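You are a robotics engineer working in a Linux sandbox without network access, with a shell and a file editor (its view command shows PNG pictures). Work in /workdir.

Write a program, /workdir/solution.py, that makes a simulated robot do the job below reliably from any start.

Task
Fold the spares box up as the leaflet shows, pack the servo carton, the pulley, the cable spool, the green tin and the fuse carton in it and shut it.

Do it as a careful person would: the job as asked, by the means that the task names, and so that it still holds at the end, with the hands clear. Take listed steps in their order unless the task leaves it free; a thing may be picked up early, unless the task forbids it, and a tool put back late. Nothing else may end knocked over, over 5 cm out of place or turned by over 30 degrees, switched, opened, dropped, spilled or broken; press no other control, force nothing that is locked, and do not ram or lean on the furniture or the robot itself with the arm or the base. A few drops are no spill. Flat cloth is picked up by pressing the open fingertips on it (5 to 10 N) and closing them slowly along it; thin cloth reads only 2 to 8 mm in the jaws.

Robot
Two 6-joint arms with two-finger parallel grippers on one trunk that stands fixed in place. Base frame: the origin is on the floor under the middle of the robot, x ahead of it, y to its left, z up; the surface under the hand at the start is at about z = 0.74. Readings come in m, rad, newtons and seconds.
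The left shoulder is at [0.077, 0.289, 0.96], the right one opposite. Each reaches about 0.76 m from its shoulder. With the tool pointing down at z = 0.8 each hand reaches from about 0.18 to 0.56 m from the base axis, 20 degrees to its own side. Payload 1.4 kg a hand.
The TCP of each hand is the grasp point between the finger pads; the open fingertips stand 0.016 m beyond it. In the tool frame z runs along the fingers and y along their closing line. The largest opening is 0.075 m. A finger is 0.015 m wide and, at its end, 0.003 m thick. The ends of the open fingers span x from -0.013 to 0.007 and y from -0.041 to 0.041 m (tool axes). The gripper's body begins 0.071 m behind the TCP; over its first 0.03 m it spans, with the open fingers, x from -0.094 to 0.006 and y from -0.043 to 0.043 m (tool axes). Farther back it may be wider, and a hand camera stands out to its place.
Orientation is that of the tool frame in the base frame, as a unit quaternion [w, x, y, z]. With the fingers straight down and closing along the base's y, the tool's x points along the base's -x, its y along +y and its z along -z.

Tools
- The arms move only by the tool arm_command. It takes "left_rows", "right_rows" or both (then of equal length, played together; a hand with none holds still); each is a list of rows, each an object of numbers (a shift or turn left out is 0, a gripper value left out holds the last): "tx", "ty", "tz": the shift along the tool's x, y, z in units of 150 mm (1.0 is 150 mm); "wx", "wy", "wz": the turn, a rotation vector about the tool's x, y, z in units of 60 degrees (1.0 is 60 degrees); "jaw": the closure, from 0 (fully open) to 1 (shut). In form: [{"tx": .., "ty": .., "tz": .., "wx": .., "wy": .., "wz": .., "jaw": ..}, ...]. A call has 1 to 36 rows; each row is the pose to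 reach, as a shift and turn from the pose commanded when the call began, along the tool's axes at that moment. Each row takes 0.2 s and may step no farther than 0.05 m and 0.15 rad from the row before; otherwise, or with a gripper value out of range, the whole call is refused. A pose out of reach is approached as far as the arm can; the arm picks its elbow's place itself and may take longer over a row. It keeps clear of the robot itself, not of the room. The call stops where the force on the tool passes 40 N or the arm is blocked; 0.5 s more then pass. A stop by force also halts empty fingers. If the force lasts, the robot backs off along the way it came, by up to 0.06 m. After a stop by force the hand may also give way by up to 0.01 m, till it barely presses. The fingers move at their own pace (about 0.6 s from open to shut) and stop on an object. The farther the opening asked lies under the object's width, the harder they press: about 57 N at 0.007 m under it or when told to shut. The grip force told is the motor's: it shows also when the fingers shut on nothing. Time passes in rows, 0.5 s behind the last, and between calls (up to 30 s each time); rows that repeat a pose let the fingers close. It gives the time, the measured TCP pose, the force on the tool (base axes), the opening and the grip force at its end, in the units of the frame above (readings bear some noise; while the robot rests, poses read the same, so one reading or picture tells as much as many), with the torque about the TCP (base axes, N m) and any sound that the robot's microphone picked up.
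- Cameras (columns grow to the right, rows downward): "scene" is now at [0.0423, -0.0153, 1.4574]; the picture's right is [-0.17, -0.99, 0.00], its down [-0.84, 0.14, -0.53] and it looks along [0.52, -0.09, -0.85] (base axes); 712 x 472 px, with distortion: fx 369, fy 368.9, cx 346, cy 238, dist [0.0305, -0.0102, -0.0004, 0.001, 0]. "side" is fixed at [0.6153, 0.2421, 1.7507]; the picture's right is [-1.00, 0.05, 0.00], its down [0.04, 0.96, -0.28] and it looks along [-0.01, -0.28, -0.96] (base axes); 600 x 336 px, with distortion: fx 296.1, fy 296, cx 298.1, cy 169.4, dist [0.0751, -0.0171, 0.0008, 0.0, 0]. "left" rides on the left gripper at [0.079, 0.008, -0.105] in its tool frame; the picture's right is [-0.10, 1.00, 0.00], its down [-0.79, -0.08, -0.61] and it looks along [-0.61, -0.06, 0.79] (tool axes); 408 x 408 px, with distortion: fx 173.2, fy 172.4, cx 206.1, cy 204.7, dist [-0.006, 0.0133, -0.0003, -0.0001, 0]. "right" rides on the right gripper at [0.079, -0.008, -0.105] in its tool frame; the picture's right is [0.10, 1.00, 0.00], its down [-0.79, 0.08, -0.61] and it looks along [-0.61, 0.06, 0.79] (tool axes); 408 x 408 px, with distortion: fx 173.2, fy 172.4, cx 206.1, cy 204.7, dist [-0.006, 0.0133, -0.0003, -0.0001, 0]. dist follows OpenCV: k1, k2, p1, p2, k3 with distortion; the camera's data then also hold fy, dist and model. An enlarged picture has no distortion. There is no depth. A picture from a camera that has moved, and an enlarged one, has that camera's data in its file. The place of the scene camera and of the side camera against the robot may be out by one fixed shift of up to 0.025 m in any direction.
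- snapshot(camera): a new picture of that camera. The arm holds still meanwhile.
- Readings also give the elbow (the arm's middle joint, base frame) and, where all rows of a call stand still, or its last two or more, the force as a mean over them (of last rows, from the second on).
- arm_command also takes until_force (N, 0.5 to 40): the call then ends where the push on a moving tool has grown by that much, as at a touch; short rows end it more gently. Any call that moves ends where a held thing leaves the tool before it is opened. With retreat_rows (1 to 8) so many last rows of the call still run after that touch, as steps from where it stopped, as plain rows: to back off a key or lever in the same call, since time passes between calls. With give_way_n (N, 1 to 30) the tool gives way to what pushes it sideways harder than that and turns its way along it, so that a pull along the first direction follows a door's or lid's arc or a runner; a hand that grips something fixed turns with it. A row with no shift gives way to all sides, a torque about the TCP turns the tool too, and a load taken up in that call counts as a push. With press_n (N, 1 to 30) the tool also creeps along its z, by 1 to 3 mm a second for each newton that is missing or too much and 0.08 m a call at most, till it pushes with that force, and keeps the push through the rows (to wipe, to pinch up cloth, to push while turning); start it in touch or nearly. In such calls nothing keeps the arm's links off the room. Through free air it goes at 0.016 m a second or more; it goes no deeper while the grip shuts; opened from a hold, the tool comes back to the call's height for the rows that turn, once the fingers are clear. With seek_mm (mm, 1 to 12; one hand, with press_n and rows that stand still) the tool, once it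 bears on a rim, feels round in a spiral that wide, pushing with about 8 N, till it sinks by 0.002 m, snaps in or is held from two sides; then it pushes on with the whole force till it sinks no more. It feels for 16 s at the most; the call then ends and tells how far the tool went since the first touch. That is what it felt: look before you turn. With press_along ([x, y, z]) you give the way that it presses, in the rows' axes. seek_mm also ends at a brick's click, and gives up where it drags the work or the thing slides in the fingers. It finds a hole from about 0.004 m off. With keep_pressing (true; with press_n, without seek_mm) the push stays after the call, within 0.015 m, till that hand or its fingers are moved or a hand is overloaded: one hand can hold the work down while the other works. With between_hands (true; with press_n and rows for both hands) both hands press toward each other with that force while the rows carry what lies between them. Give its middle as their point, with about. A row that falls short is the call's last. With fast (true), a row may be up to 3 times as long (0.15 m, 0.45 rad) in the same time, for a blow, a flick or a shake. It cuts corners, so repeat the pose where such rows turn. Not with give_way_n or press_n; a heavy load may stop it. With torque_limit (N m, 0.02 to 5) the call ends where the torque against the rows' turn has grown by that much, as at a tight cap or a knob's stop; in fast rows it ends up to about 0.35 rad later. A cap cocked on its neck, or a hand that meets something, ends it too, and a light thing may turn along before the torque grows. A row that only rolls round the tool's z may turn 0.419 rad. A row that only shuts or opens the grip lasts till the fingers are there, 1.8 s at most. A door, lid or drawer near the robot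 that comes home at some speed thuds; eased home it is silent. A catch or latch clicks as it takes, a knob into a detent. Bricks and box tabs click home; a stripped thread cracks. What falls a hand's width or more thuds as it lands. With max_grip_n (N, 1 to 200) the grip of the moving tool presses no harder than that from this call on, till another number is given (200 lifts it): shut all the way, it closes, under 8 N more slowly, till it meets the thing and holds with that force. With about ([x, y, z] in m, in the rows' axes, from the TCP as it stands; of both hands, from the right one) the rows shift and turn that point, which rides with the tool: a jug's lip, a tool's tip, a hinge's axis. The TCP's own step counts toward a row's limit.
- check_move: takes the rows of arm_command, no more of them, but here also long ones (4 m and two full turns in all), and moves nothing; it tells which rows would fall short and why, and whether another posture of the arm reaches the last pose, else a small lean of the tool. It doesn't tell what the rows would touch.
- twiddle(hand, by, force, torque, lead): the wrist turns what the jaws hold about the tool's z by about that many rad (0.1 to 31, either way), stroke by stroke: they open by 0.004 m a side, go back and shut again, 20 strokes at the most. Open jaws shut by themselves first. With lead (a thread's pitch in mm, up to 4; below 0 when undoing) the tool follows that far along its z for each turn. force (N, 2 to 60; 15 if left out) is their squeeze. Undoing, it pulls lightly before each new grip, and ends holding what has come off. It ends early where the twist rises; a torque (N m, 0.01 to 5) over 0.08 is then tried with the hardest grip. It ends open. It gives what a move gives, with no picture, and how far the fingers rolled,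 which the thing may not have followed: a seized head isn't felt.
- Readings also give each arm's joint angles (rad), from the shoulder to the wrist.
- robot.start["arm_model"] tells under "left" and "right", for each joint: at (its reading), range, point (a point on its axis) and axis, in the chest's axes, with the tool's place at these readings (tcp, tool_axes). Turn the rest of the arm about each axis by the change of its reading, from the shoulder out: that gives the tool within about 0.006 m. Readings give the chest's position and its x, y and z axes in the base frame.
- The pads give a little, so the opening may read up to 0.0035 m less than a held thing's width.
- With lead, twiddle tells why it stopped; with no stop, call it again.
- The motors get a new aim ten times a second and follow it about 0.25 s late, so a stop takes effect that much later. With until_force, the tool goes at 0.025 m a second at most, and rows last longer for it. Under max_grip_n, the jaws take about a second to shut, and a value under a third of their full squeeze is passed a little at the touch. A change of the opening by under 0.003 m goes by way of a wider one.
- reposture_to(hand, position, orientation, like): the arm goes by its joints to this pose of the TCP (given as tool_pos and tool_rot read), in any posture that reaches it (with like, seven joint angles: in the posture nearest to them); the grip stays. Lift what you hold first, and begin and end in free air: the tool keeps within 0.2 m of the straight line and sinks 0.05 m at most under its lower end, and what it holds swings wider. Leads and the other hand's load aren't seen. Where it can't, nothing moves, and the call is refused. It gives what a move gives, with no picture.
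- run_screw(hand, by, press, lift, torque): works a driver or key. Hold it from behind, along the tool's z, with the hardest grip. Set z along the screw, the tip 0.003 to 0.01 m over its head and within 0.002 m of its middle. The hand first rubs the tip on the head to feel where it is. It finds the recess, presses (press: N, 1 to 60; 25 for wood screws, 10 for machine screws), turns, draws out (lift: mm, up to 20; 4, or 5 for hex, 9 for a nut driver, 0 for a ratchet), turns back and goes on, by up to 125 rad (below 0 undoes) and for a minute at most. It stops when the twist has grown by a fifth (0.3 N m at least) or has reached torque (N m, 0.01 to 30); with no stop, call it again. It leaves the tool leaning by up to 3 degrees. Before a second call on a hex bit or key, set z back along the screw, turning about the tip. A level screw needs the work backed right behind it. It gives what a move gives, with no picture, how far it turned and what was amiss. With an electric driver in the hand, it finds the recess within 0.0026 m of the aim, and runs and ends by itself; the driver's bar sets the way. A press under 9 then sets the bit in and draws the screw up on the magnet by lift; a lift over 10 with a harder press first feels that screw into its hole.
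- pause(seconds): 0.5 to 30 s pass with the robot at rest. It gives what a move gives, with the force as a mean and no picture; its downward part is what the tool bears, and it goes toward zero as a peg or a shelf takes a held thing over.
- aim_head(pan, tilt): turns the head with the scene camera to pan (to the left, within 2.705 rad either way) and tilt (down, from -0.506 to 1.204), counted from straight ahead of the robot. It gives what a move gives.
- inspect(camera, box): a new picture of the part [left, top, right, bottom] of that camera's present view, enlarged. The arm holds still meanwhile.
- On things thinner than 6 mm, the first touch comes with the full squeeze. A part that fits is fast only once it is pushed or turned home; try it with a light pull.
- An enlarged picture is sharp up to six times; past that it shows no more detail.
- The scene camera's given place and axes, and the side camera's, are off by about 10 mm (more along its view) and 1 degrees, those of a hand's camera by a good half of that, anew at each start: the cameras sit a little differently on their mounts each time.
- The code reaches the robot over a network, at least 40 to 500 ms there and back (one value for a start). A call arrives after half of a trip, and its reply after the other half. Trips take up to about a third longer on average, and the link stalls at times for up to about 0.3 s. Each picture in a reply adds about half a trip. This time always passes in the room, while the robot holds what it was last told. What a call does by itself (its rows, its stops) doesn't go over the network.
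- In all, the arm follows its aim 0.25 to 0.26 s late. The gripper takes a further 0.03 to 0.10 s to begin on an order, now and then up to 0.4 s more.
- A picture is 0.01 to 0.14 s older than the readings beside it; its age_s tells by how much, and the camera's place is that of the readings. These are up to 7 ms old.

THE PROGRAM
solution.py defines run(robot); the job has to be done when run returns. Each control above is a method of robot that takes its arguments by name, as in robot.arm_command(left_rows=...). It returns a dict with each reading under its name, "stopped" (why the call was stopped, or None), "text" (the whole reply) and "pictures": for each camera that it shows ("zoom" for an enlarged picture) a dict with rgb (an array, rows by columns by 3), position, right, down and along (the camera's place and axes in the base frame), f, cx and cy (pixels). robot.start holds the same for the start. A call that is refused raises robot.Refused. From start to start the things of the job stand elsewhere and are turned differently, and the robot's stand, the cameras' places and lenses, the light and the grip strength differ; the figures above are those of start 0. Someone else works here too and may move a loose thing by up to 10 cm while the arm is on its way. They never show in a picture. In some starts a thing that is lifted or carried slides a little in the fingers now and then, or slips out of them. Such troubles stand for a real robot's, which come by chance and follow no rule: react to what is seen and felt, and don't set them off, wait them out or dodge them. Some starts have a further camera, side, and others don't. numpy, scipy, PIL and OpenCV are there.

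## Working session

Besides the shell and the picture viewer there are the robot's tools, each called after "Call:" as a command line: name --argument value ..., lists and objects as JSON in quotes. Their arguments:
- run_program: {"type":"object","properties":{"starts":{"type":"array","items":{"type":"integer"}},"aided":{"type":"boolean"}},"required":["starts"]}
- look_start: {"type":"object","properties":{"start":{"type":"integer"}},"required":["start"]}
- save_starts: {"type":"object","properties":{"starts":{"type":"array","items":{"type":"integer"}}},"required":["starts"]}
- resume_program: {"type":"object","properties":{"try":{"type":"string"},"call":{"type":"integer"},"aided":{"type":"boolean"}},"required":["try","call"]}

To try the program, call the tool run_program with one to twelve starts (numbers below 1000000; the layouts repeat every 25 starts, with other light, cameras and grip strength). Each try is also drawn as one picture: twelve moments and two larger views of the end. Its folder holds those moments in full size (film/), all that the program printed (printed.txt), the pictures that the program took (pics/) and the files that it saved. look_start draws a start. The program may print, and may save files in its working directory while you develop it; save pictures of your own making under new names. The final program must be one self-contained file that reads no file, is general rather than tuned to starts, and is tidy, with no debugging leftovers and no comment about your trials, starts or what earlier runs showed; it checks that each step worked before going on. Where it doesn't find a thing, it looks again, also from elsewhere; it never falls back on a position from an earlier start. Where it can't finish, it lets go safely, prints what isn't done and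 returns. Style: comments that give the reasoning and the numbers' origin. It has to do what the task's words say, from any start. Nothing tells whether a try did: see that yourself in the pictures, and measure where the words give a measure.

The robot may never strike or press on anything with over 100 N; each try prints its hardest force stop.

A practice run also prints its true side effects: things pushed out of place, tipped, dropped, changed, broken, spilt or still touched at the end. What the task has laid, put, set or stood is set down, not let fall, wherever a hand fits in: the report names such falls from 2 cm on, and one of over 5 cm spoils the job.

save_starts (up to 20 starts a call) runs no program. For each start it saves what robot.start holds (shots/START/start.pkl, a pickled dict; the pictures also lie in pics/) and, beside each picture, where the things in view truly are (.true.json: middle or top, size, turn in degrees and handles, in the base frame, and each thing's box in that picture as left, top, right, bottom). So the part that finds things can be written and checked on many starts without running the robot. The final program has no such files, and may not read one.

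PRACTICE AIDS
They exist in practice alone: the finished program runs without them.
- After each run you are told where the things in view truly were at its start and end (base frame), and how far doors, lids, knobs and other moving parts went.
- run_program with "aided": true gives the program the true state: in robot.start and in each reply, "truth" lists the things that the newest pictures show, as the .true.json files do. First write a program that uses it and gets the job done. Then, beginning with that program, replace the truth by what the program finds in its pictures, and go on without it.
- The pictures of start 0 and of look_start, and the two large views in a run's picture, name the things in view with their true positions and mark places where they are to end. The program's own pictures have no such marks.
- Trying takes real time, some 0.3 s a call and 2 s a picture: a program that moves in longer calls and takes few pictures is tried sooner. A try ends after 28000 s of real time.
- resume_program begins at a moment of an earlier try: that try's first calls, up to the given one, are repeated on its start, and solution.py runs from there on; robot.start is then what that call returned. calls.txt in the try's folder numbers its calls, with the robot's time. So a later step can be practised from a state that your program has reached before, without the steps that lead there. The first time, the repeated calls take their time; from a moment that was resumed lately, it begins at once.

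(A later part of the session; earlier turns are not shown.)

```bash
cd /workdir/dev; cat p6_fold.py p6_lid.py
```

```text
# ---------------------------------------------------------------- ways to fold
# A crease keeps half of a brief bend, and 0.6 of it once it has been held for SET seconds.
SET, KEPT = 12.0, 0.585
SIDES = ('left side', 'right side')
# The opening with which the fingers go down astride a wall.
ASTRIDE = 30.0
COMPASS = [np.array([cos(a), sin(a), 0.0]) for a in range(0, 360, 45)]


def leant(direction, deg):
    """The turn that leans an upright hand this far towards a level direction."""
    return rot(cross(UP, direction), deg)


def leans(*degrees):
    return [(0, EX)] + [(deg, direction) for deg in degrees for direction in COMPASS]


class Straddle:
    """Hand poses for folding a flap that lies on the table, with one hand.

    The inner fingertip pins the card 'inset' mm inside the crease and the outer pad holds the
    flap's edge. Tilting the hand about the inner tip lifts the edge; nothing has to get under it.
    """

    def __init__(self, name, along, flip, pitch, inset, box=np.eye(4), press=21.0):
        self.name, self.along, self.flip, self.pitch, self.inset, self.press = name, along, flip, pitch, inset, press
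        _, point, away, _ = PANELS[name]
        out = np.array([*away, 0.0])
        self.frame = box @ pose(np.array([*point, 0.0]) + along * np.abs(cross(UP, out)), np.column_stack([out, cross(UP, out), UP]))

    def moved(self, inset, box):
        return Straddle(self.name, self.along, self.flip, self.pitch, inset, box, self.press)

    def closed(self, tilt):
        """The flap lies flat against the outer pad, at 90 degrees more than the tilt."""
        return self.key(tilt, self.inset * cos(tilt) + 1.5, self.inset * cos(tilt) - 2)

    def over(self, angle, press=None):
        """The outer tip presses the flap over to this angle, half the inset away from its crease."""
        r = self.inset / 2
        x, z = self.inset + r * cos(angle) + 1.5 * sin(angle), r * sin(angle) - 1.5 * cos(angle) - 1.5
        return self.key(math.degrees(math.atan2(z, x)), math.hypot(x, z), math.hypot(x, z) - 1.5, press, shove=3 * sin(angle))

    def key(self, tilt, opening, jaw=None, press=None, above=0.0, shove=0.0):
        """The inner tip stays put when the fingers stand 'opening' apart; jaw is what is asked of them."""
        F = self.frame
        pin = apply(F, [-self.inset, 0, CARD + 5 * abs(sin(self.pitch)) + 3 * sin(max(tilt, 0)) + above])
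        R = F[:3, :3] @ rot(-EY, tilt) @ rot(EX, self.pitch) @ axes(-UP, [0, self.flip, 0])
        middle = pin + F[:3, :3] @ [cos(tilt), 0, sin(tilt)] * opening / 2
        return Key(pose(middle, R), opening if jaw is None else jaw, -(self.press if press is None else press) * UP - shove * F[:3, 0], at=pin)


def straddles(name, alongs, inset, tilt, length=None):
    for (k, along), flip, pitch in itertools.product(enumerate(alongs), (1, -1), (0, -10, 10, -20, 20)):
        s = Straddle(name, along, flip, pitch, inset)
        keys = [s.key(0, 75, above=70), s.key(-3, 75), s.key(30, 60), s.key(tilt, 20)]
        yield Way(keys + ([s.moved(min(1.45 * length, 52), np.eye(4)).over(120)] if length else []), 0.4 * abs(pitch) + k, straddle=s)


def wall_grips(names, pitches, ys=(0, -30, 30), z=22.0):
    """Tool poses astride a side wall at which the fingers' slanted edge clears the walls at its two ends."""
    for name, flip, pitch, y in itertools.product(names, (1, -1), pitches, ys):
        G = pose([PANELS[name][1][0], y, z], rot(EX, pitch) @ axes(-UP, [0, flip, 0]))
        edge = apply(G, [[-5 - 0.85 * d, 0, -d] for d in range(0, 70, 3)])
        if not ((np.abs(edge[:, 1]) > 62) & (edge[:, 2] < 54)).any():
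            yield G, pitch, y


def holds(spots, sides, ys, z=22.0):
    """Ways to hold the box down: shut fingers on one of these spots, or a grip on one of these sides.

    An arm that leans far out is too soft for the full press.
    """
    for (k, spot), (deg, direction) in itertools.product(enumerate(spots), leans(18, 32, 44)):
        for roll, press in itertools.product((0, 50, -50) if deg else range(0, 360, 45), {0: [17], 18: [17], 32: [17, 11], 44: [11]}[deg]):
            R = leant(direction, deg) @ axes(-UP, rot(UP, roll) @ direction)
            key = Key(pose([*spot, CARD + 5 * sin(deg)], R), 0, -press * UP)
            yield Way([key.raised(80), key], 0.05 * deg + 0.3 * k + (17 - press) / 2)
    for (G, pitch, y), press in itertools.product(wall_grips(sides, (0, -15, 15, -30, 30, -42, 42), ys, z), (14, 8)):
        key = Key(G, ASTRIDE, -press * UP)
        yield Way([key.raised(70), key], 1 + 0.04 * abs(pitch) + (14 - press) / 3)


EAR_BEND = {-1: 142.0, 1: 163.0}


def ear_keys(name, rest, lean, rolls, steps):
    """Shut fingers push an ear round its crease; the side wall rests at 'rest' degrees.

    A push near the crease would tip the side inwards till the ear jams on the card below, so it
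    lands 17 mm from the ear's end. Also returns how far the fingers overhang the ear on the whole.
    """
    side, (_, y), (_, away), outline = PANELS[name]
    across = PANELS[side][2][0]
    spot = [across * (HALF_W + 23), away * (max(abs(p[1]) for p in outline) - 17), CARD / 2]
    keys, overhang = [], []
    for part in np.linspace(0, 1, steps + 1):
        angle, roll = -20 + part * (EAR_BEND[away] + 20), rolls[0] + part * (rolls[1] - rolls[0])
        R = lean @ axes(-UP, [across * sin(roll), -away * cos(roll), 0])
        # The push stands the side upright as it goes.
        E = panel_poses({side: np.interp(angle, [0, 60], [rest, max(rest, 87)]), name: angle})[name]
        push, nose = unit(E[:3, 2] * [1, 1, 0]), NOSE @ R.T
        low = nose[nose[:, 2] <= 16]
        lead = (low @ push).max()
        touch = np.average(low, axis=0, weights=np.exp(low @ push - lead)) * [1, 1, 0]
        touch += push * (lead - touch @ push)
        overhang.append((lead - (nose[:8] @ push).max()) / 16)
        keys.append(Key(pose(apply(E, spot) - touch - push * CARD / 2, R), 0, push * max(angle, 0) / EAR_BEND[away]))
    return keys, max(overhang[0] / 2.5, overhang[1] / 1.6, *overhang[2:])


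def ear_pushes(name, rest):
    wall = box_points({PANELS[name][0]: 88}, [n for n in PANELS if n != PANELS[name][0]])
    for (deg, direction), first, turn in itertools.product(leans(14, 28), range(-140, 121, 20), (0, 45, 90)):
        lean, rolls = leant(direction, deg), (first, first + turn)
        keys, overhang = ear_keys(name, rest, lean, rolls, 4)
        if overhang < 0.38 and wall.query(np.concatenate([apply(key.T, NOSE) for key in keys]))[0].min() > 6:
            yield Way([keys[0].raised(60), *keys, keys[3].raised(60)], 0.1 * deg + 0.02 * turn + 15 * overhang, lean=lean, rolls=rolls)


# The front wall, its top and the inner wall are three creases in a row, and whichever bears the
# largest moment takes all the bend. These paths come from a static model of that. A row gives a
# fingertip's y and z, the force (y, z) needed there, the hand's outward lean and its opening.
# RAISE is for the outer pad, which drags the edge upwards so that the front wall's crease goes first.
RAISE = [(-179, 5, 0, 0, 0, 66), (-168, 6, 1, 1, 0, 66), (-158, 20, 2, 3, 0, 60), (-143, 38, 2.5, 3, 0, 50),
         (-123, 55, 3, 3, 0, 40), (-99, 67, 3, 2, 0, 34), (-72, 70, 3, 0, 0, 30)]
# ROLL is for the inner tip. It keeps pushing inwards till the outer finger is low enough to catch the
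# front wall, which the lean brings about sooner; then both go down astride the doubled wall.
ROLL = [(-154, 66, 0, 0, 0, 10), (-110, 76, 1, 0, 0, 40), (-76, 79, 2, -1, 6, 52), (-48, 73, 1, -2, 12, 52),
        (-37, 60, 1, -4, 12, 56), (-35, 50, 0, -6, 12, 58), (-44, 44, -1, -8, 12, 56), (-45, 36, -1, -10, 12, 46),
        (-44, 28, 0, -10, 8, 37), (-46, 19, 0, -8, 4, 32), (-66.6, 15, 0, 0, 0, 10)]
# ROLL_AGAIN is for a wall that has sprung open again, whose top and inner wall already point inwards.
# The outer tip stands it upright and keeps it so, while the inner tip comes down on the inner wall.
ROLL_AGAIN = [(-44, 58, 0, 0, 20, 75), (-7, 58, 4, 0, 20, 75), (-41, 59, 4, 0, 23, 40), (-42, 46, 4, -3, 18, 38),
              (-45, 36, 3, -7, 12, 34), (-44, 28, 2, -9, 8, 35), *ROLL[-2:]]


def front_keys(path, x, flip, pitch):
    keys = []
    for y, z, fy, fz, lean, jaw in path:
        R = rot(EX, lean) @ rot(EY, pitch) @ axes(-UP, [flip, 0, 0])
        tip, inward = np.array([x, y, z + 5 * abs(sin(pitch))]), R[:, 1] * np.sign(R[1, 1])
        keys.append(Key(pose(tip + inward * (jaw / 2 if path is RAISE else -jaw / 2 - 1.5), R), jaw, [0, fy, fz], at=tip))
    return keys


def roll_path(angles):
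    return ROLL_AGAIN if angles.get('top', 0) + angles.get('inner', 0) > 80 else ROLL


def front_ways(angles):
    for shape in itertools.product((0, -35, 35, -65, 65), (1, -1), (0, -10, 10, -20, 20)):
        up, over = front_keys(RAISE, *shape), front_keys(roll_path(angles), *shape)
        keys = [over[0].raised(40), over[0], over[len(over) // 2 - 1], over[-1].raised(70), over[-1]]
        yield Way([up[0].raised(60), up[0], up[-1]] * (angles.get('front', 0) < 27) + keys, 0.03 * abs(shape[0]) + 0.3 * abs(shape[2]), shape=shape)


def tips_down(degrees, directions):
    """Turns of a leaning hand, each with the shut fingers' points about their lowest one."""
    for deg, direction, roll in itertools.product(degrees, directions, range(0, 360, 30)):
        R = leant(direction, deg) @ axes(-UP, [cos(roll), sin(roll), 0])
        nose = NOSE @ R.T
        lowest = np.average(nose[:8], axis=0, weights=np.exp(-2 * nose[:8, 2]))
        yield deg, R, lowest, nose - lowest


def top_presses():
    """Shut fingers on the wall top, which drives the inner wall's tabs into their slots."""
    for (deg, R, lowest, nose), x in itertools.product(tips_down((15, 30, 42), COMPASS), (-90, -45, 45, 90)):
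        key = Key(pose([x, -73.5, 48] - lowest, R), 0, -15 * UP)
        # The fingers' 10 mm long ends are surest to meet the 9 mm wide top if they lie across it.
        yield Way([key.raised(45), key], 0.08 * deg + 0.3 * (10 - np.ptp(nose[nose[:, 2] < 2, 1])))


def slide_grips(angles, pitches, ys):
    """Ways to take the box along: by a side wall, or under the open fingertips while it has none."""
    tip = angles.get('floor', 0)
    names = [name for name in SIDES if angles.get(name, 0) > 55]
    keys = [(Key(tipped(tip) @ G, ASTRIDE), 0.15 * abs(pitch - tip) + 0.03 * abs(y)) for G, pitch, y in wall_grips(names, tip + np.array(pitches), ys)]
    for y, direction, pitch in () if names else itertools.product((0, 170), COMPASS[::2], pitches):
        G = pose([0, y, CARD + 5 * abs(sin(pitch))], axes(-UP, direction) @ rot(EY, pitch))
        keys.append((Key(G, 75, -14 * UP), 0.15 * abs(pitch) + 0.02 * y))
    lid = box_points(angles, set(PANELS) - set(carried_by('lid')))
    return Ways([Way([key.raised(70), key], cost) for key, cost in keys], lid)


def viewpoints(spot, distance, sights):
    """Ways for a hand camera to look at a spot along one of these lines, or nearly.

    The spot is 12 degrees off the fingers' direction, where they hide nothing.
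    """
    for (deg, direction), roll in itertools.product(leans(18, 36, 52), range(0, 360, 30)):
        R = leant(direction, deg) @ axes(-UP, [cos(roll), sin(roll), 0])
        sight = R @ [-sin(12), 0, cos(12)]
        yield Way([Key(pose(spot - distance * sight - R @ LENS, R), 75)], 30 * (1 - (sights @ sight).max()))


def tipping(G, deg):
    """The key for a grip G on a side wall when the floor is tipped so far; the table takes the back crease's moment."""
    return Key(tipped(deg) @ G, 0, -UP * deg / 18, at=np.array([G[0, 3], 121.7, 0]))


def tips(pitches, *options):
    """Ways to grip a side wall with the floor at the first of some angles, and to take it through the rest."""
    for (k, turns), (G, pitch, y) in itertools.product(enumerate(options), wall_grips(SIDES, pitches)):
        keys = [tipping(G, deg).with_jaw(30) for deg in turns]
        yield Way([keys[0].raised(70), *keys, keys[-1].raised(70)], 4 * k + 0.05 * abs(pitch - max(turns) / 2) + 0.03 * abs(y), G=G, turns=turns)


# The lid's crease springs back with about 1.2 N at its front edge, and only the flap's friction on the inner wall
# holds it down. So the flap is left springy, and has to be bent in as the lid comes down. That takes both hands.
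# The rear hand is open: its front finger swings the lid over, and then its other finger backs the back wall.
# The front hand is shut: it first keeps the box from sliding, and then pushes the flap in with its side.

def swing_rows(back, lid):
    """The rear hand's path till the lid is 19 degrees short of shut, where the wings keep the back wall up.

    A row names the panel whose outer face is pushed, and how far from its crease; then come the angles of back
    wall and lid, the force (y, z) and how far the hand is open. The finger slides towards the hinge as it goes,
    so that its friction keeps the box from tipping.
    """
    if lid < 20:
        rises = [back + lid] + [rise for rise in (45, 60, 74, 88, 102, 116, 130) if rise > back + lid + 5]
        rows = [('lid', np.interp(rise, [60, 88, 116], [129, 88, 74]), min(rise, 90), max(rise - 90, 0),
                 -2 * sin(rise) * (rise > rises[0]), min(0, 2.5 * cos(rise)), 1) for rise in rises]
    else:
        # A lid that has been bent before gives way sooner than the back wall, and its wings would land on the
        # ears. So the finger stands the back wall up first, and wipes on from there over the lid.
        rows = [('back', 29, back, lid, 0, 0, 0.3), ('back', 30, back / 2 + 45, lid, -2.5, 0, 0.3), ('back', 32, 90, lid, -4.5, 0, 0.3),
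                ('back', 42, 90, lid, -4.5, 0, 0.5), ('lid', 4, 90, lid + 3, -4.5, -2, 0.7), ('lid', 16, 90, max(lid + 6, 50), -4, -3.5, 0.9)]
    return rows + [('lid', 52, 90, 60, -2.5, -2.5, 1), corner_row(71, 2.5, 2.5)]


def corner_row(lid, push, press):
    """The rear hand astride the hinge, with one finger on the lid and one against the back wall."""
    return 'lid', None, 90, lid, -push, -press, 1


def rear_key(R, panel, reach, back, lid, fy, fz, part):
    side = np.sign(R[1, 1])
    # The hand opens as far as it can with its lower finger 9 mm off the table when the lid is shut.
    opening = part * min(75, -39 * side / R[2, 1])
    nose = NOSE[NOSE[:, 2] >= -16]
    first, second = (np.c_[nose[:, 0], s * (np.maximum(s * nose[:, 1], 0) + opening / 2), nose[:, 2]] for s in (-side, side))
    L = panel_poses({'back': back, 'lid': lid})[panel]
    lead = first @ R.T @ L[:3, 2]
    touch = np.average(first, axis=0, weights=np.exp(lead - lead.max()))
    spot = apply(L, [0, PANELS[panel][1][1] + (reach or 0) - touch[2], 0])
    if reach is None:
        spot += L[:3, 1] * (HALF_D + CARD / 2 - spot[1] - ((second[:8] - touch) @ R[1]).min()) / L[1, 1]
    return Key(pose((spot - R @ touch) * [0, 1, 1], R), opening, [0, fy, fz], at=spot * [0, 1, 1])


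def overhang(R, way):
    """How much further the shut fingers' side that faces this way along y reaches for each mm above their end."""
    ahead = way * NOSE @ R[1]
    return (ahead[NOSE[:, 2] == -20].max() - ahead[:8].max()) / 20


def turns_of_hand(*degrees):
    for (deg, direction), roll in itertools.product(leans(*degrees), range(0, 360, 15)):
        yield deg, leant(direction, deg) @ axes(-UP, [cos(roll), sin(roll), 0])


def rear_ways(angles):
    rows, standing = swing_rows(angles['back'], angles.get('lid', 0)), box_points(angles)
    for deg, R in turns_of_hand(22, 29, 36, 44):
        across = R[:, 1] * np.sign(R[1, 1])
        # A finger that overhangs would press the open lid down.
        if across[2] < -0.33 and across[1] * min(75, -39 / across[2]) > 45 and overhang(R, -1) < 0.05:
            keys = [rear_key(R, *row) for row in (rows[0], rows[2], rows[-4], corner_row(78, 6, 9), corner_row(91, 0, 7))]
            start = Key(pose(12 * EY) @ keys[0].T, keys[0].jaw)
            if (standing.query(hand_balls(np.array([start.T, start.raised(50).T]), start.jaw))[0] - HAND_BALLS[:, 3]).min() > 0:
                yield Way([start.raised(50), *keys, keys[-1].raised(60)], 0.05 * deg + 6 * abs(across[0]) + (68 - across[1] * keys[-1].jaw) / 8, R=R)


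def front_key(R, y, z, push=0.0):
    """The front hand with its fingers' end reaching to y and down to z."""
    end = NOSE[:8] @ R.T
    return Key(pose([0, y - end[:, 1].max(), z - end[:, 2].min()], R), 0, push * EY)


def stop_key(R, gap=0.0, push=0.0):
    """The front hand against the front wall, leaning out of the lid's way."""
    return front_key(rot(EX, 17) @ R, -HALF_D - CARD / 2 - gap, 28, push)


def pushers(path):
    """The flap's edge slides down an upright finger, but would jam on one that slopes away from it."""
    for deg, R in turns_of_hand(9, 17, 25, 33):
        stop = stop_key(R)
        if abs(overhang(R, 1)) < 0.11 and (path.query(hand_balls(stop.T, 0))[0] - HAND_BALLS[:, 3]).min() > 0:
            yield Way([stop.raised(80), stop, front_key(R, -97, 56), front_key(R, -61, 54, 6)], 0.05 * deg + 20 * abs(overhang(R, 1)), R=R)


EARS = tuple(f'{hand} {end} ear' for end in ('front', 'back') for hand in SIDE)
TUCKS = ('left wing', 'right wing', 'flap')
# The angles that each move is expected to leave; those of exactly 90 degrees are held by the tabs.
LEAVES = {**{name: {name: 80} for name in SIDES}, **{name: {name: 88} for name in EARS}, **{name: {name: 95} for name in TUCKS[:2]},
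          'flap': {'flap': 64}, 'top': {'top': 25}, 'front': dict.fromkeys(('front', 'top', 'inner', *SIDES, *EARS[:2]), 90),
          'back': {'floor': 33, 'back': 0}, 'floor': {'floor': 0, 'back': 33}, 'lid': {'back': 90, 'lid': 90}}


def plan_step(name, angles):
    """The Step for a move when the box's creases stand at these angles."""
    walls, nothing = box_points(angles), box_points({})
    if name in SIDES:
        return Step(Ways(straddles(name, (0,), 24, 34, 45), box_points(angles, [name])), *[{**angles, name: a} for a in (0, 60, 120)])
    if name in EARS:
        side = PANELS[name][0]
        across, away = PANELS[side][2][0], PANELS[name][2][1]
        spots = [(-across * x, -away * y) for x, y in ((40, 30), (0, 30), (70, -10), (-40, 40))]
        spots += [(x, y) for x in (-60, 60) for y in (-120, 110, 200)]
        return Step(Ways(ear_pushes(name, angles[side]), box_points(angles, [name])), angles,
                    helps=[Ways(holds(spots, [s for s in SIDES if s != side], (0, -35, 35)), walls)])
    if name == 'top':
        return Step(Ways(straddles(name, (0, -25, 25, -92, 92), 19, 37), box_points(angles, ['top', 'inner'])), angles)
    if name == 'front':
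        spots = [(x, y) for y in (35, 15, 50) for x in (0, -40, 40, -75, 75)]
        return Step(Ways(front_ways(angles), box_points(angles, ['front', 'top', 'inner', *EARS[:2]])), angles, {**angles, 'front': 70},
                    helps=[Ways(holds(spots, SIDES, (35, 10)), walls), Ways(top_presses(), box_points({**angles, **LEAVES[name]}), slice(-1, None))])
    if name == 'back':
        # The tray stays tipped if it keeps 29 degrees or more; it keeps 0.45 of what it is given, and sags a little.
        ways = tips(range(20, 61, 8), (0, 42, 84, 44), (0, 38, 76, 40))
        return Step(Ways(ways, nothing), *[{**angles, 'floor': a, 'back': 0} for a in (0, 42, 84)])
    if name in TUCKS:
        alongs = (0, -40, 40) if name == 'flap' else (205, 220, 190)
        return Step(Ways(straddles(name, alongs, 32, 34, None if name == 'flap' else 37), box_points(angles, [name])), angles)
    if name == 'floor':
        return Step(Ways(tips((0, 15, 30, 45), (angles['floor'], 0)), nothing), angles, {**angles, **LEAVES[name]})
    lids = [{**angles, 'back': min(rise, 90), 'lid': max(rise - 90, 0)} for rise in (70, 100, 120, 130, 140, 150)]
    return Step(Ways(rear_ways(angles), nothing), angles, *lids, helps=[Ways(pushers(box_points(angles, also=lids[1:])), nothing)])


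# A lid that stands further over than this has its flap in already, and only needs pressing home.
AJAR = 166


class LidHands:
    """The two hands at the lid. The box floats between them, so each push by one is met by the other."""

    def __init__(self, rig, box, rear, rear_turn, front_turn):
        self.rig, self.box, self.rear, self.front = rig, box, rear, other(rear)
        self.rear_turn, self.front_turn = rear_turn, front_turn

    def behind(self, row):
        return rear_key(self.rear_turn, *row).within(self.box)

    def before(self, y, z, push=0.0):
        return front_key(self.front_turn, y, z, push).within(self.box)

    def stop(self, gap=0.0, push=0.0):
        return stop_key(self.front_turn, gap, push).within(self.box)

    def both(self, *pairs, **options):
        if self.rig.play(dict(zip((self.rear, self.front), zip(*pairs))), hold=1, **options):
            raise Failed('a hand was stopped at the lid')

    def lower(self, lid, push, press):
        """Presses the lid down to an angle, harder and harder. Tells whether it got there."""
        for more in (0, 2.5, 5):
            key = self.behind(corner_row(lid, push, press + more))
            self.both((key, self.rig[self.front].key), step=3)
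            lidlog(self.j, self.rear, f'lower {lid} {more}')
            if (self.rig[self.rear].at - key.T)[2, 3] < 2.5:
                return True
        return False

    def swing(self, rows):
        rig, first = self.rig, self.behind(rows[0])
        start = Key(pose(12 * self.box[:3, 1]) @ first.T, first.jaw)
        self.both((start.raised(50), self.stop(12).raised(40)), (start, self.stop(12)), (start, self.stop(3)), step=12)
        rig.settle(self.rear, self.front, within=2.5)
        for row in rows:
            # The table's friction takes the first 1.5 N of the push.
            self.both((self.behind(row), self.stop(0, max(0, -row[4] - 1.5))), step=10)
            lidlog(self.j, self.rear, 'swing')
        if not self.lower(71, 2.5, 2.5):
            raise Failed("the lid's wings would not go in")

    def tuck(self):
        """Bends the flap upright just over the front wall, and lowers the lid till the flap is a third of the way in."""
        rig, hold = self.rig, self.behind(corner_row(71, 0, 2.5))
        self.both((hold, self.stop(20)))
        for height in (55, 58, 53):
            self.both((hold, self.before(-100, 36)), (hold, self.before(-100, height + 2)), step=8)
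            rig.settle(self.rear, self.front)
            lidlog(self.j, self.rear, 'ready')
            # The flap's crease takes 4.5 N mm a degree, which makes 6 N at its edge once it is upright.
            self.both(*[(self.behind(corner_row(71, push, 2.5)), self.before(y, height, push)) for y, push in ((-85, 0), (-72, 3.5), (-61, 6))], step=4)
            lidlog(self.j, self.rear, 'pushed')
            rig.settle(self.rear, self.front, within=2)
            lidlog(self.j, self.rear, 'settled')
            entered = self.lower(82, 6, 6.5)
            for arm in rig.arms.values():
                arm.trim = np.zeros(6)
            self.both((self.behind(corner_row(84, 0, 5)) if entered else hold, self.before(-90, height + 2)), step=6)
            lidlog(self.j, self.rear, 'off')
            if entered:
                rig.move(self.front, self.before(-100, 110), hold=1)
                return
        raise Failed("the lid's flap would not go in")

    def press_home(self):
        rig, home = self.rig, self.behind(corner_row(91, 0, 0))
        clear = Key(pose(10 * self.box[:3, 1]) @ home.T, home.jaw)
        if rig[self.rear].at[2, 3] > TABLE_Z + 70:
            rig.move(self.rear, clear.raised(70), clear.raised(25), step=10)
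        self.lower(91, 0, 5)
        # The longer the creases are held, the less they spring.
        rig.pause(SET)
        rig.move(self.rear, home, clear.raised(12), clear.raised(70), step=5, hold=1)
        lidlog(self.j, self.rear, 'left')
```

```bash
cd /workdir/dev; cat p8_pack.py; cat p6_things.py
```

```text
    # ------------------------------------------------------------ packing

    def spy(self, hand, names, near, reach):
        """Looks for things in the hand camera's free view; returns those that it finds."""
        camera, picture = self.rig[hand].camera, self.rig.zoom(hand, FREE_VIEW)
        found = {}
        for name in names:
            T, score = find_thing(picture, camera, name, near, reach)
            log('   spy', name, ints([*T[:2, 3], yaw_of(T)]), round(score, 2))
            if score > 0.55:
                # On the bare table it stands lower than the plane that it was matched on.
                top = TABLE_Z + THINGS[name].size[2]
                T[:2, 3] += (T - camera)[:2, 3] * (TRAY_FLOOR - self.floor_under(T)) / (camera[2, 3] - top)
                found[name] = T
        return found, picture

    def in_box(self, T):
        return bool((np.abs(apply(inverse(self.box), T[:3, 3])[:2]) < (HALF_W, HALF_D)).all())

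    def floor_under(self, T):
        on_tray = self.tray is not None and loaded_tray(self.tray).distance(T[:3, 3]) < 0
        return TRAY_FLOOR if on_tray else CARD if self.in_box(T) else 0.0

    def find_things(self):
        """Finds the tray and all that isn't packed yet: on the tray, where it was last, and then all around."""
        missing = [name for name in THINGS if name not in self.packed]
        tray = on_table(550, 100, 0) if self.tray is None else self.tray
        spots = [tray[:3, 3], *(self.things[name][:3, 3] for name in missing if name in self.things and not self.floor_under(self.things[name])),
                 *apply(tray, [[0, 90, 0], [0, -90, 0]]), self.box[:3, 3], (tray + self.box)[:3, 3] / 2,
                 *(tray[:3, 3] + 190 * direction for direction in COMPASS[::2]), *(self.box[:3, 3] + 190 * direction for direction in COMPASS[::2])]
        for k, spot in enumerate(spots):
            try:
                hand = self.view(apply(inverse(self.box), spot), 260 if k else 340)
            except Failed:
                continue
            if not k:
                self.measure_tray(hand, tray)
            found = self.spy(hand, missing, spot, 250)[0]
            self.things.update(found)
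            missing = [name for name in missing if name not in found]
            if not missing:
                return
        raise Failed(f'the {missing[0]} cannot be found')

    def measure_tray(self, hand, near):
        tray = find_tray(self.rig.picture(hand), self.rig[hand].camera, near)
        log('   tray', tray is not None and ints([*tray[:2, 3], yaw_of(tray)]))
        if tray is not None:
            self.tray = tray
            self.room = self.room.having([loaded_tray(tray)])
        return tray is not None

    def surroundings(self, but=None):
        """What the fingers have to miss near a thing: the other things, the tray's rim and the box's walls."""
        prisms = [THINGS[name].prism(self.box @ self.packed[name] if name in self.packed else T) for name, T in self.things.items() if name != but]
        for k, sign in itertools.product((0, 1), (1, -1)) if self.tray is not None and but else ():
            prisms.append(Prism(self.tray @ pose(sign * np.eye(3)[k] * (TRAY[k] / 2 - 3)), np.where(np.arange(2) == k, 6, TRAY), TRAY_RIM))
        return prisms + [wall.within(self.box) for wall in WALLS]

    def box_seen_from(self, T):
        return cKDTree(apply(inverse(T) @ self.box, box_points(self.angles).data))

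    def picks(self, name, shift=None):
        """The best way for each hand and kind of grasp, as (hand, kind) -> (score, way); or after a shift of the tray."""
        T = self.things[name]
        if shift is None:
            ways = Ways(grasps(name, self.floor_under(T), T, self.surroundings(name)), self.box_seen_from(T))
        else:
            ways, T = Ways(grasps(name), box_points({})), pose(shift * (self.floor_under(T) == TRAY_FLOOR)) @ T
        found = {}
        for hand, arm in self.rig.arms.items():
            for way, margin in zip(ways.ways, ways.margins(arm.model, self.room.having([]), T[None])[0]):
                if margin >= TIGHT and margin - way.cost > found.get((hand, way.kind), [-np.inf])[0]:
                    found[hand, way.kind] = margin - way.cost, way
        return found

    def packing(self, name, shift=None):
        """The Step for setting a thing down in the box, from a grasp that is nearly as easy as the best."""
        picks, kinds = self.picks(name, shift), {}
        enough = min(10, max((score for score, _ in picks.values()), default=0) - 3)
        for (hand, kind), (score, _) in picks.items():
            if score >= enough:
                kinds.setdefault(kind, []).append(hand)
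        return Step(Ways(drops(name, kinds, self.packed), box_points(self.angles)), self.angles)

    def tray_grip(self, shift, walls):
        turned = self.tray[:3, :3].T @ shift
        things = [THINGS[name].prism(inverse(self.tray) @ T) for name, T in self.things.items() if name not in self.packed]
        return choose(self.rig, self.room.having([]), self.tray, Ways(rim_grips(turned, things), walls))

    def get_ready(self):
        """Finds the things, slides the box to where they can all go in, and draws the tray nearer if some are out of reach."""
        self.find_things()
        self.home = self.home if self.drawn else self.tray
        for name, T in self.things.items():
            # What has fallen into the box is left there if the fingers cannot get at it.
            if name not in self.packed and self.in_box(T) and not self.picks(name):
                self.packed[name] = inverse(self.box) @ T
                self.done.add(name)
        loose = {name: T for name, T in self.things.items() if name not in self.packed}
        if not loose or (self.packed and all(self.packing(name).choose(self.rig, self.room, self.box) for name in loose)):
            return
        slides = Slides(self.rig, self.room, self.box, self.angles, slide_grips(self.angles, (0, -30, 30), (0,)))
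        lid, tried, best = plan_step('lid', self.angles), [], None
        for shift in [np.zeros(3)] if self.tray is None else pulls(self.rig, self.room, self.tray, loose):
            if any(np.linalg.norm(shift - before) < 55 for before in tried):
                continue
            # Even the raised lid has to keep off the tray and its track, and off that of the hand on its rim.
            reserved = [Prism(pose(shift * part) @ self.tray, TRAY, 200) for part in (0, 0.5, 1) if self.tray is not None]
            if shift.any():
                grip = self.tray_grip(shift, box_points({}))
                if grip is None:
                    continue
                reserved.append(Sweep([self.tray @ key.T for key in grip.way.keys], 30))
            room = self.room.having(reserved=self.room.reserved + reserved)
            path, scores = best_place(self.rig, room, slides, [self.packing(name, shift) for name in loose], [lid], 0.004)
            log('pull', ints(shift), ints(scores))
            tried.append(shift)
            if scores.min() > (best[0] + 2 if best else -np.inf):
                best = scores.min(), shift, path, room
            if len(tried) == 5 or (best and best[0] > 10):
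                break
        if best is None:
            raise Failed('the things and the box cannot be brought within reach of one hand')
        _, shift, path, room = best
        self.slide(path)
        self.room = room
        if shift.any():
            self.draw_tray(shift)
            self.find_things()

    def draw_tray(self, shift):
        rig, choice = self.rig, self.tray_grip(shift, self.box_seen_from(self.tray))
        if choice is None:
            raise Failed('no hand can get at the tray')
        hand, keys = choice.hand, [key.within(self.tray) for key in choice.way.keys]
        log('== draw', hand, round(choice.score), ints(shift))
        self.park(other(hand))
        self.go(hand, keys[0])
        rig.move(hand, keys[1].raised(22), hold=1)
        rig.settle(hand)
        rig.move(hand, keys[1].raised(0), keys[1], step=6, hold=1)
        rig.grip(hand, 0, 6, max_grip_n=200)
        T(self, hand, 'rim')
        if not 1 < rig[hand].width < 12:
            raise Failed("the fingers missed the tray's rim")
        start, self.drawn = rig[hand].at, True
        stopped = rig.move(hand, *[key.with_jaw(0) for key in keys[2:4]], step=12, hold=1)
        if not stopped:
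            rig.settle(hand, within=4)
        T(self, hand, 'drawn')
        moved = pose((rig[hand].at - start)[:3, 3] * [1, 1, 0])
        self.things.update({name: moved @ T_ for name, T_ in self.things.items() if self.floor_under(T_) == TRAY_FLOOR})
        self.tray = moved @ self.tray
        self.room = self.room.having([loaded_tray(self.tray)])
        rig[hand].trim = np.zeros(6)
        rig.move(hand, Key(rig[hand].at))
        self.let_go(hand, 30, 45)
        if stopped:
            raise Failed('the tray would not slide')

    def put_back_tray(self):
        for _ in range(4):
            seen = self.drawn and self.measure_tray(self.view(apply(inverse(self.box), self.tray[:3, 3]), 340), self.tray)
            if not self.drawn or (seen and np.linalg.norm((self.home - self.tray)[:3, 3]) < 18):
                self.drawn, self.room = False, self.room.having(reserved=[])
                return
            self.draw_tray((self.home - self.tray)[:3, 3])
        raise Failed('the tray is not back in its place')

    def pick(self, name, hand, kind):
        """Comes over a thing, follows it if it has been moved, and lifts it. Returns the grasp's key in the base frame."""
        rig, arm = self.rig, self.rig[hand]
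        self.park(other(hand))
        for _ in range(4):
            before = self.things[name]
            way = self.picks(name).get((hand, kind), [0, None])[1]
            if way is None:
                raise Failed(f'the {name} is out of reach')
            self.go(hand, way.keys[0].within(before))
            seen = self.spy(hand, [name], before[:3, 3], 130)[0].get(name)
            if seen is None:
                raise Failed(f'the {name} is not where it was')
            turn = wrap(2 * (yaw_of(seen) - yaw_of(before))) / 2
            self.things[name] = on_table(*seen[:2, 3], yaw_of(before) + turn)
            if np.linalg.norm((seen - before)[:2, 3]) < 14 and abs(turn) < 10:
                break
        else:
            raise Failed(f'the {name} does not stay put')
        key = way.keys[1].within(self.things[name])
        rig.move(hand, key.raised(32), hold=1)
        rig.settle(hand)
        rig.move(hand, key, step=10, hold=1)
        if arm.lag > 12:
            raise Failed(f'the fingers met something beside the {name}')
        rig.settle(hand)
        T(self, hand, 'at ' + name)
        # The heaviest thing needs about 2 N; 25 N is ample and doesn't crush a carton.
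        rig.grip(hand, 0, 6, max_grip_n=25)
        T(self, hand, 'gripped')
        if abs(arm.width + 1.5 - kind[1]) > 5:
            raise Failed(f'the fingers missed the {name}')
        return key

    def set_down(self, hand, key, width):
        """Lowers the held thing to a key and 3 mm on, so that it stands before the fingers open."""
        rig, arm = self.rig, self.rig[hand]
        rig.move(hand, key.raised(46).with_jaw(0), hold=1)
        rig.settle(hand)
        rig.move(hand, key.raised(-3).with_jaw(0), step=8, hold=1)
        T(self, hand, 'down')
        if abs(arm.width + 1.5 - width) > 6 or arm.at[2, 3] > key.T[2, 3] + 11:
            return False
        arm.load = None
        rig.grip(hand, key.jaw, 3, max_grip_n=200)
        rig.move(hand, key, key.raised(OVER), step=12, hold=1)
        return True

    def holds_still(self, hand):
        """Tells whether a thing is still between the fingers; the narrowest is 32 mm wide."""
        self.rig.grip(hand, 0, 4)
        if self.rig[hand].width < 18:
            self.rig[hand].load = None
        return self.rig[hand].load is not None

    def put_aside(self, hand):
        """Lowers a thing that cannot be taken anywhere else straight down, till it stands on something."""
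        arm = self.rig[hand]
        if self.holds_still(hand):
            drop = apply(arm.at, arm.load)[:, 2].min() - TABLE_Z
            self.rig.move(hand, Key(pose(-drop * UP) @ arm.at, 0), step=6, hold=1, until_force=8)
            arm.load = None
            self.rig.move(hand, *[Key(arm.at, min(75.0, arm.width + 14))] * 3, max_grip_n=200)

    def pack(self, name, choice):
        rig, hand, arm, way, thing = self.rig, choice.hand, self.rig[choice.hand], choice.way, THINGS[name]
        key, width = self.pick(name, hand, way.kind), way.kind[1]
        arm.load = apply(inverse(key.T) @ self.things[name], thing.corners(self.floor_under(self.things[name])))
        try:
            rig.move(hand, key.raised(OVER if self.in_box(key.T) else LIFT).with_jaw(0), step=12, hold=1)
            T(self, hand, 'lifted')
            for _ in range(3):
                planned = self.box
                if arm.width < width - 8:
                    break
                self.go(hand, way.keys[0].within(planned).with_jaw(0))
                self.refresh(hand)
                if np.linalg.norm(apply(self.box, RIM[::100]) - apply(planned, RIM[::100]), axis=1).max() > 25:
                    continue
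                if self.set_down(hand, way.keys[1].within(self.box), width):
                    self.packed[name] = way.place
                    T(self, hand, 'packed ' + where(self, name))
                    return
                rig.move(hand, way.keys[0].within(self.box).with_jaw(0), step=12, hold=1)
            raise Failed(f'the {name} could not be set down in the box')
        except Failed:
            if not self.holds_still(hand):
                self.things[name] = on_table(*arm.at[:2, 3], 0)
                raise Failed(f'the {name} slipped out of the fingers') from None
            self.go(hand, key.raised(OVER).with_jaw(0))
            self.set_down(hand, key, arm.width + 1.5)
            raise

# ---------------------------------------------------------------- the things to pack

class Thing:
    """A thing's size, its white label's size, the hue (0 is red, 120 green) and depth of the colour around
    that label, and its place in the box. All but the place were measured on close pictures."""

    def __init__(self, size, label, hue, depth, cell):
        self.size, self.label, self.hue, self.depth, self.cell = np.array(size, float), np.array(label, float), hue, depth, cell
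        self.round = size[0] == size[1]

    def corners(self, floor):
        return np.concatenate([at_height(loop(self.size[:2], self.round, 8), floor + z) for z in (0, self.size[2])])

    def prism(self, T):
        return Prism(T, self.size[:2], TRAY_FLOOR + self.size[2], self.size[0] / 2 * self.round)


# The three small things go in a row at the front and the two large ones behind them. That leaves over
# 20 mm for the fingers beside each, and the wings and the flap their room along the walls.
THINGS = {'servo carton': Thing((56, 42, 26), (48, 33), 216, 0.65, (37, 33)),
          'pulley': Thing((48, 48, 24), (0, 0), 45, 0.5, (-37, 34)),
          'cable spool': Thing((42, 42, 24), (30, 30), 358, 0.65, (63, -28)),
          'green tin': Thing((39, 39, 25), (32, 32), 147, 0.25, (-2, -28)),
          'fuse carton': Thing((46, 32, 22), (40, 26), 48, 0.65, (-64, -27))}


def loop(size, is_round, count=24):
    """Points round a circle or a rectangle of this size."""
    if is_round:
        return np.array([[cos(a), sin(a)] for a in np.arange(count) * 360 / count]) * size / 2
    along = np.linspace(-0.75, 0.75, count // 4)
    return np.array([(a, s)[::way] for s in (1, -1) for way in (1, -1) for a in along]) * size / 2


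def find_thing(picture, camera, name, near, reach):
    """The pose of a thing that stands upright within reach of a place, with a score up to 1.

    The picture is redrawn on the plane of the thing's top, in logarithms of the colours. Their
    differences across the label's edge are the same in shade and light and under any colour cast.
    """
    thing, pad = THINGS[name], 36
    span = np.arange(-reach - pad, reach + pad + 1.0)
    xy = near[:2] + np.stack(np.meshgrid(span, span, indexing='ij'), -1)
    top = TABLE_Z + TRAY_FLOOR + thing.size[2]
    colour = cv2.GaussianBlur(from_above(picture, camera, np.log(picture.rgb.astype('f4') + 8), xy, top), (0, 0), 0.7)
    along, across = (colour @ np.float32([cos(hue), cos(hue - 120), cos(hue - 240)]) for hue in (thing.hue, thing.hue + 90))

    def at(image, offset):
        i, j = np.round(offset).astype(int) + pad
        return image[i:i + 2 * reach + 1, j:j + 2 * reach + 1]

    if thing.label.any():
        rim = (thing.size[:2] - thing.label).min() / 2
        yaws = [0] if thing.round else np.arange(0, 180, 5)
        pairs = np.stack([loop(thing.label + rim, thing.round), loop(thing.label - 4, thing.round)], 1)
        white = colour.min(-1)

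        def contrast(a, b):
            tinted = at(along, a) - at(along, b) - np.abs(at(across, a) - at(across, b))
            return np.tanh(np.minimum(2.5 * tinted / thing.depth, 4 * (at(white, b) - at(white, a))))

        scores = []
        for yaw in yaws:
            # The weakest side counts extra, or any white corner on the blue table would pass for the blue carton.
            sides = [sum(contrast(*pair) for pair in side) / len(side) for side in np.split(pairs @ rot(UP, yaw)[:2, :2].T, 4)]
            scores.append(0.6 * np.mean(sides, axis=0) + 0.4 * np.min(sides, axis=0))
        scores = np.array(scores)
    else:
        # The pulley has no label and is coloured much like the card; its dark 8 mm bore gives it away.
        yaws, light = [0], colour.mean(-1)
        edge = np.mean([np.tanh(np.linalg.norm(at(colour, p * 21.5) - at(colour, p * 26.5), axis=-1) / 0.25) for p in loop(2, True)], axis=0)
        face = np.min([at(light, p) for r in (16, 26) for p in loop(r, True, 8)], axis=0)
        bore = np.tanh((face - np.max([at(light, p) for p in loop(3, True, 4)], axis=0)) / 0.2)
        warm = np.tanh(np.min([at(along, p) for p in loop(30, True, 8)], axis=0) * 2.5 / thing.depth)
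        scores = (np.minimum(bore, warm) * edge)[None]
    k, i, j = np.unravel_index(scores.argmax(), scores.shape)
    # The peak is flat, so its middle is taken.
    ks, di, dj = np.nonzero(scores > scores.max() - 0.04)
    close = np.hypot(di - i, dj - j) < 6
    yaw = yaws[k] + np.mean(wrap(2 * (np.array(yaws)[ks[close]] - yaws[k]))) / 2
    return on_table(*(near[:2] - reach + [di[close].mean(), dj[close].mean()]), yaw), float(scores.max())


# The fingers' outer faces over their first 56 mm, and the walls that they have to pass.
FINGERS = np.array([[5 - part * (10 + 0.85 * d), s * (3 + 0.3 * d), -d] for d in np.arange(0, 57, 4.0) for part in (0, 0.5, 1) for s in (1, -1)])
WALLS = [Prism(pose([x, y, 0]), size, 46) for x, y, size in ((-HALF_W, 0, (4, 150)), (HALF_W, 0, (4, 150)), (0, -73, (225, 10)),
                                                             (-85, 71, (54, 6)), (85, 71, (54, 6)))]
# The part of a hand camera's picture that the fingers leave free.
FREE_VIEW = [70, 0, 342, 272]
# How high a thing is lifted off the tray and held over the box, to pass the other things and the walls.
LIFT, OVER = 42.0, 58.0


def finger_room(T, jaw, prisms):
    points = apply(T, FINGERS + np.sign(FINGERS[:, 1:2]) * EY * jaw / 2)
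    return min((prism.distance(points).min() for prism in prisms), default=AMPLE)


def grasp(turn, pitch, floor):
    """The tool pose, in a thing's frame, that has the pads' middle on its axis and the tips just off the floor."""
    R = rot(UP, turn) @ rot(EY, pitch) @ axes(-UP, EX)
    return pose([*(R @ [3, 0, 10])[:2], floor + 3.5 + 5 * abs(sin(pitch))], R)


def grasps(name, floor=TRAY_FLOOR, T=np.eye(4), prisms=()):
    """Ways to pick up a thing that stands at T. Their kind, the pitch and the width gripped, has to be kept till it is set down."""
    thing = THINGS[name]
    for turn, pitch in itertools.product(range(0, 360, 20 if thing.round else 90), (0, 15, -15, 25, -25, 34, 42)):
        G, width = grasp(turn, pitch, floor), thing.size[int(turn % 180 == 0)]
        room, jaw = max((min(finger_room(T @ G, jaw, prisms), 10) - (75 - jaw) / 8, jaw) for jaw in (75, width + 14))
        if room > 0:
            key = Key(G, jaw)
            yield Way([key.raised(60), key], 0.005 * pitch ** 2 + 10 - room + 2 * (width > thing.size[1]), kind=(pitch, width))


def drops(name, kinds, packed):
    """Ways to set a thing down in the box; kinds maps each kind of grasp to the hands that can pick it up so.

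    It goes to its own place, unless another thing has come to lie there.
    """
    thing = THINGS[name]
    there = WALLS + [THINGS[n].prism(T) for n, T in packed.items()]
    to_come = [t.prism(pose([*t.cell, 0], rot(UP, 90))) for n, t in THINGS.items() if n != name and n not in packed]
    outline_ = at_height(loop(thing.size[:2] + 4 * (not thing.round), thing.round), 10)
    for cells in ([thing.cell], list(itertools.product(range(-75, 76, 25), (-30, 3, 36)))):
        ways = []
        for cell, turn, ((pitch, width), hands) in itertools.product(cells, range(0, 360, 15), kinds.items()):
            T = pose([*cell, 0], rot(UP, turn + 90 * (width > thing.size[1])))
            key, edge = Key(pose([*cell, 0]) @ grasp(turn, pitch, CARD), width + 10), apply(T, outline_)
            room = min(finger_room(key.T, key.jaw, there), *(prism.distance(edge).min() for prism in there))
            if room > 2:
                spare = min((prism.distance(edge).min() for prism in to_come), default=AMPLE)
                cost = 0.003 * pitch ** 2 + 1.5 * max(0, 8 - room) + 0.5 * np.clip(8 - spare, 0, 12)
                ways.append(Way([key.raised(OVER), key], cost, hands, kind=(pitch, width), place=T))
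        if ways:
            break
    return ways


def rim_grips(shift, prisms):
    """Ways to draw the tray along by its rim, in its own frame. A pull through its middle doesn't turn it.

    Where the rim is far away, the hand has to lean outwards; the inner tip then comes down only as
    the fingers close, so it starts further in.
    """
    for turn, part in itertools.product(range(0, 360, 90), np.linspace(-1, 1, 9)):
        side, (length, depth) = rot(UP, turn), TRAY[::-1 if turn % 180 else 1]
        point = np.array([part * (length / 2 - 30), 2.5 - depth / 2, 0])
        lever = abs(cross(unit(shift), side @ point)[2])
        for flip, pitch, tilt in itertools.product((0, 180), (0, -15, 15, -28, 28), (0, 14, 27)) if lever < 130 else ():
            R = rot(EX, tilt) @ rot(UP, flip) @ rot(EY, pitch) @ axes(-UP, EX)
            G = pose([0, 0, 0], side) @ pose(point + [0, tilt / 7, TRAY_FLOOR + 1 + 5 * abs(sin(pitch))], R)
            room = finger_room(G, 30, prisms)
            if room > 3:
                keys = [Key(pose(shift * s) @ G, 30, -2 * UP) for s in (0, 0.5, 1)]
                yield Way([keys[0].raised(45), *keys, keys[2].raised(45)], 0.1 * abs(pitch) + 0.3 * tilt + lever / 12 + max(0, 10 - room))


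def pulls(rig, room, tray, things):
    """Shifts of the tray that bring all these things (name -> pose) within reach, the best first."""
    shifts = np.array([np.zeros(3)] + [mm * rot(UP, a) @ EX for mm in range(30, 241, 30) for a in range(0, 360, 15)])
    moves = np.array([pose(shift) for shift in shifts])
    ease = np.full(len(shifts), 20.0)
    for name, T in things.items():
        ways, rides = Ways(grasps(name), box_points({})), loaded_tray(tray).distance(T[:3, 3]) < 0
        places = moves @ T if rides else np.broadcast_to(T, moves.shape)
        ease = np.minimum(ease, np.max([ways.scores(arm.model, room.having([]), places) for arm in rig.arms.values()], axis=0))
    edges = apply_each(moves @ tray, at_height(loop(TRAY, False), 6))
    fits = (room.having([]).distance(edges).min(1) > 0) & (on_map(room.support, (moves @ tray)[:, :3, 3]) > 70)
    fits[0] = True
    # Moving the tray at all takes time and may go wrong, so it has to gain something.
    value = np.where(fits, ease - np.linalg.norm(shifts, axis=1) / 40 - 5 * shifts.any(1), -np.inf)
    return [shifts[i] for i in np.argsort(-value) if np.isfinite(value[i])]
```

```bash
cd /workdir/dev; sed -n 276,318p p7_job.py; grep -n "def travel" -A60 p5_plan.py | head -90
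```

```text
        if choice is None or choice.score < (3 if flat or self.move in THINGS else EASY):
            ahead, then = dict(self.angles), []
            for group in [] if flat else [names] + [group for group in later if group[0] in LEAVES][:2]:
                then += [plan_step(name, ahead) for name in group if group is not names]
                for done in group:
                    ahead.update(LEAVES.get(done, {}))
            slides = (Shifts if flat else Slides)(self.rig, self.room, self.box, self.angles, slide_grips(self.angles, (0, -30, 30), (0,)))
            path, scores = best_place(self.rig, self.room, slides, list(steps.values()), then, 0.1 if flat else 0.004)
            if path is not None and (choice is None or (scores.min() if self.move in THINGS else scores.max()) > choice.score + 2):
                self.slide(path)
                choice = easiest()
        if choice is None:
            raise Failed(f'no hand can get at the {self.move}')
        log('==', self.move, choice.hand, round(choice.score), 'cost', round(choice.way.cost, 1), [(round(w.cost, 1), w.keys[1].jaw) for w in choice.helps], 't', round(self.rig.reply['time_s']))
        return choice

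    def work(self):
        """Does all moves. After a failure the hands are cleared and the box is measured anew."""
        lost = False
        while self.pending():
            try:
                if lost:
                    self.clear()
                    self.relocate()
                    lost = False
                self.move = self.pending()[0][0]
                if self.move in ('things', 'tray'):
                    {'things': self.get_ready, 'tray': self.put_back_tray}[self.move]()
                else:
                    self.do(self.next_move())
                self.done.add(self.move)
                keep(self.move.replace(' ', '_'), self)
            except Failed as failure:
                self.failures[self.move], lost = self.failures.get(self.move, 0) + 1, True
                if self.move in THINGS:
                    self.done.discard('things')
                log('FAILED', failure, changes(self.rig.reply))
                if self.failures[self.move] > PATIENCE:
                    raise

    def do(self, choice):
        name = self.move
        if name in SIDES:
235:def travel(rig, room, hand, key, walls=None):
236-    arm = rig[hand]
237-    arm.trim = np.zeros(6)
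238-    jaw = arm.key.jaw if key.jaw is None else key.jaw
239-    for attempt in range(2):
240-        if attempt and arm.load is not None:
241-            break
242-        if attempt:
243-            rig.jump(hand, arm.at)
244-        if not rig.move(hand, *[Key(T, jaw) for T in route(rig, room, hand, key.T, max(jaw, arm.width), walls)],
245-                        step=40.0, turn=7.5, hold=1):
246-            if arm.adrift:
247-                rig.jump(hand, key.T)
248-            return
249-    raise Failed(f'the {hand} hand met something on its way')
250-
251-
252-# ---------------------------------------------------------------- where to put the box
253-# No one place on the table suits all folds, so the box is slid about between them. These are the places
254-# (x, y, yaw) that are considered; every second one along each axis is tried for working at.
255-
256-PLACES = np.stack(np.meshgrid(np.arange(200.0, 561, 20), np.arange(-340.0, 261, 20), np.arange(-180.0, 180, 10), indexing='ij'), -1)
257-# Points of the box that have to stay over the table, and by how much.
258-FEET, FOOTING = np.array([[0.0, 0, 0], [-90, 110, 0], [90, 110, 0], [0, 240, 0]]), np.array([40.0, -15, -15, 0])
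259-
260-
261-def outline(*shapes):
262-    """Points on the rims of all panels, for each of these sets of angles."""
263-    found = []
264-    for angles in shapes:
265-        poses = panel_poses(angles)
266-        found += [apply(poses[name], np.concatenate([mid_plane(PANELS[name][3]), RIM[RIM_OWNER == k][::45]])) for k, name in enumerate(PANELS)]
267-    found = np.concatenate(found)
268-    return found[np.unique(np.round(found / 12), axis=0, return_index=True)[1]]
269-
270-
271-def box_margin(room, boxes, points):
272-    """The room that the box itself has; it may come closer to things than a hand, as a touch is harmless."""
273-    footing = (on_map(room.support, apply_each(boxes, FEET)) - FOOTING).min(-1)
274-    points = apply_each(boxes, points)
275-    gaps = np.min([space.distance(points).min(-1) for space in (room, *room.reserved)], axis=0)
276-    return np.minimum(np.minimum(gaps + 8, footing), AMPLE)
277-
278-
279-class Step:
280-    """A move as it is planned: its ways, those of the helping hand, and the box's shapes on the way."""
281-
282-    def __init__(self, ways, *shapes, helps=()):
283-        self.ways, self.helps, self.points = ways, helps, outline(*shapes)
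284-
285-    def shuffled(self, failures):
286-        """Upsets the order of the ways after a failure, so that the same one isn't tried over and over."""
287-        rng = np.random.default_rng(failures)
288-        for ways in (self.ways, *self.helps):
289-            ways.cost = ways.cost + rng.uniform(0, 3 * failures, len(ways.cost))
290-        return self
291-
292-    def choose(self, rig, room, box):
293-        margin = box_margin(room, box, self.points)
294-        choice = choose(rig, room, box, self.ways, self.helps) if margin > 0 else None
295-        if choice:
```

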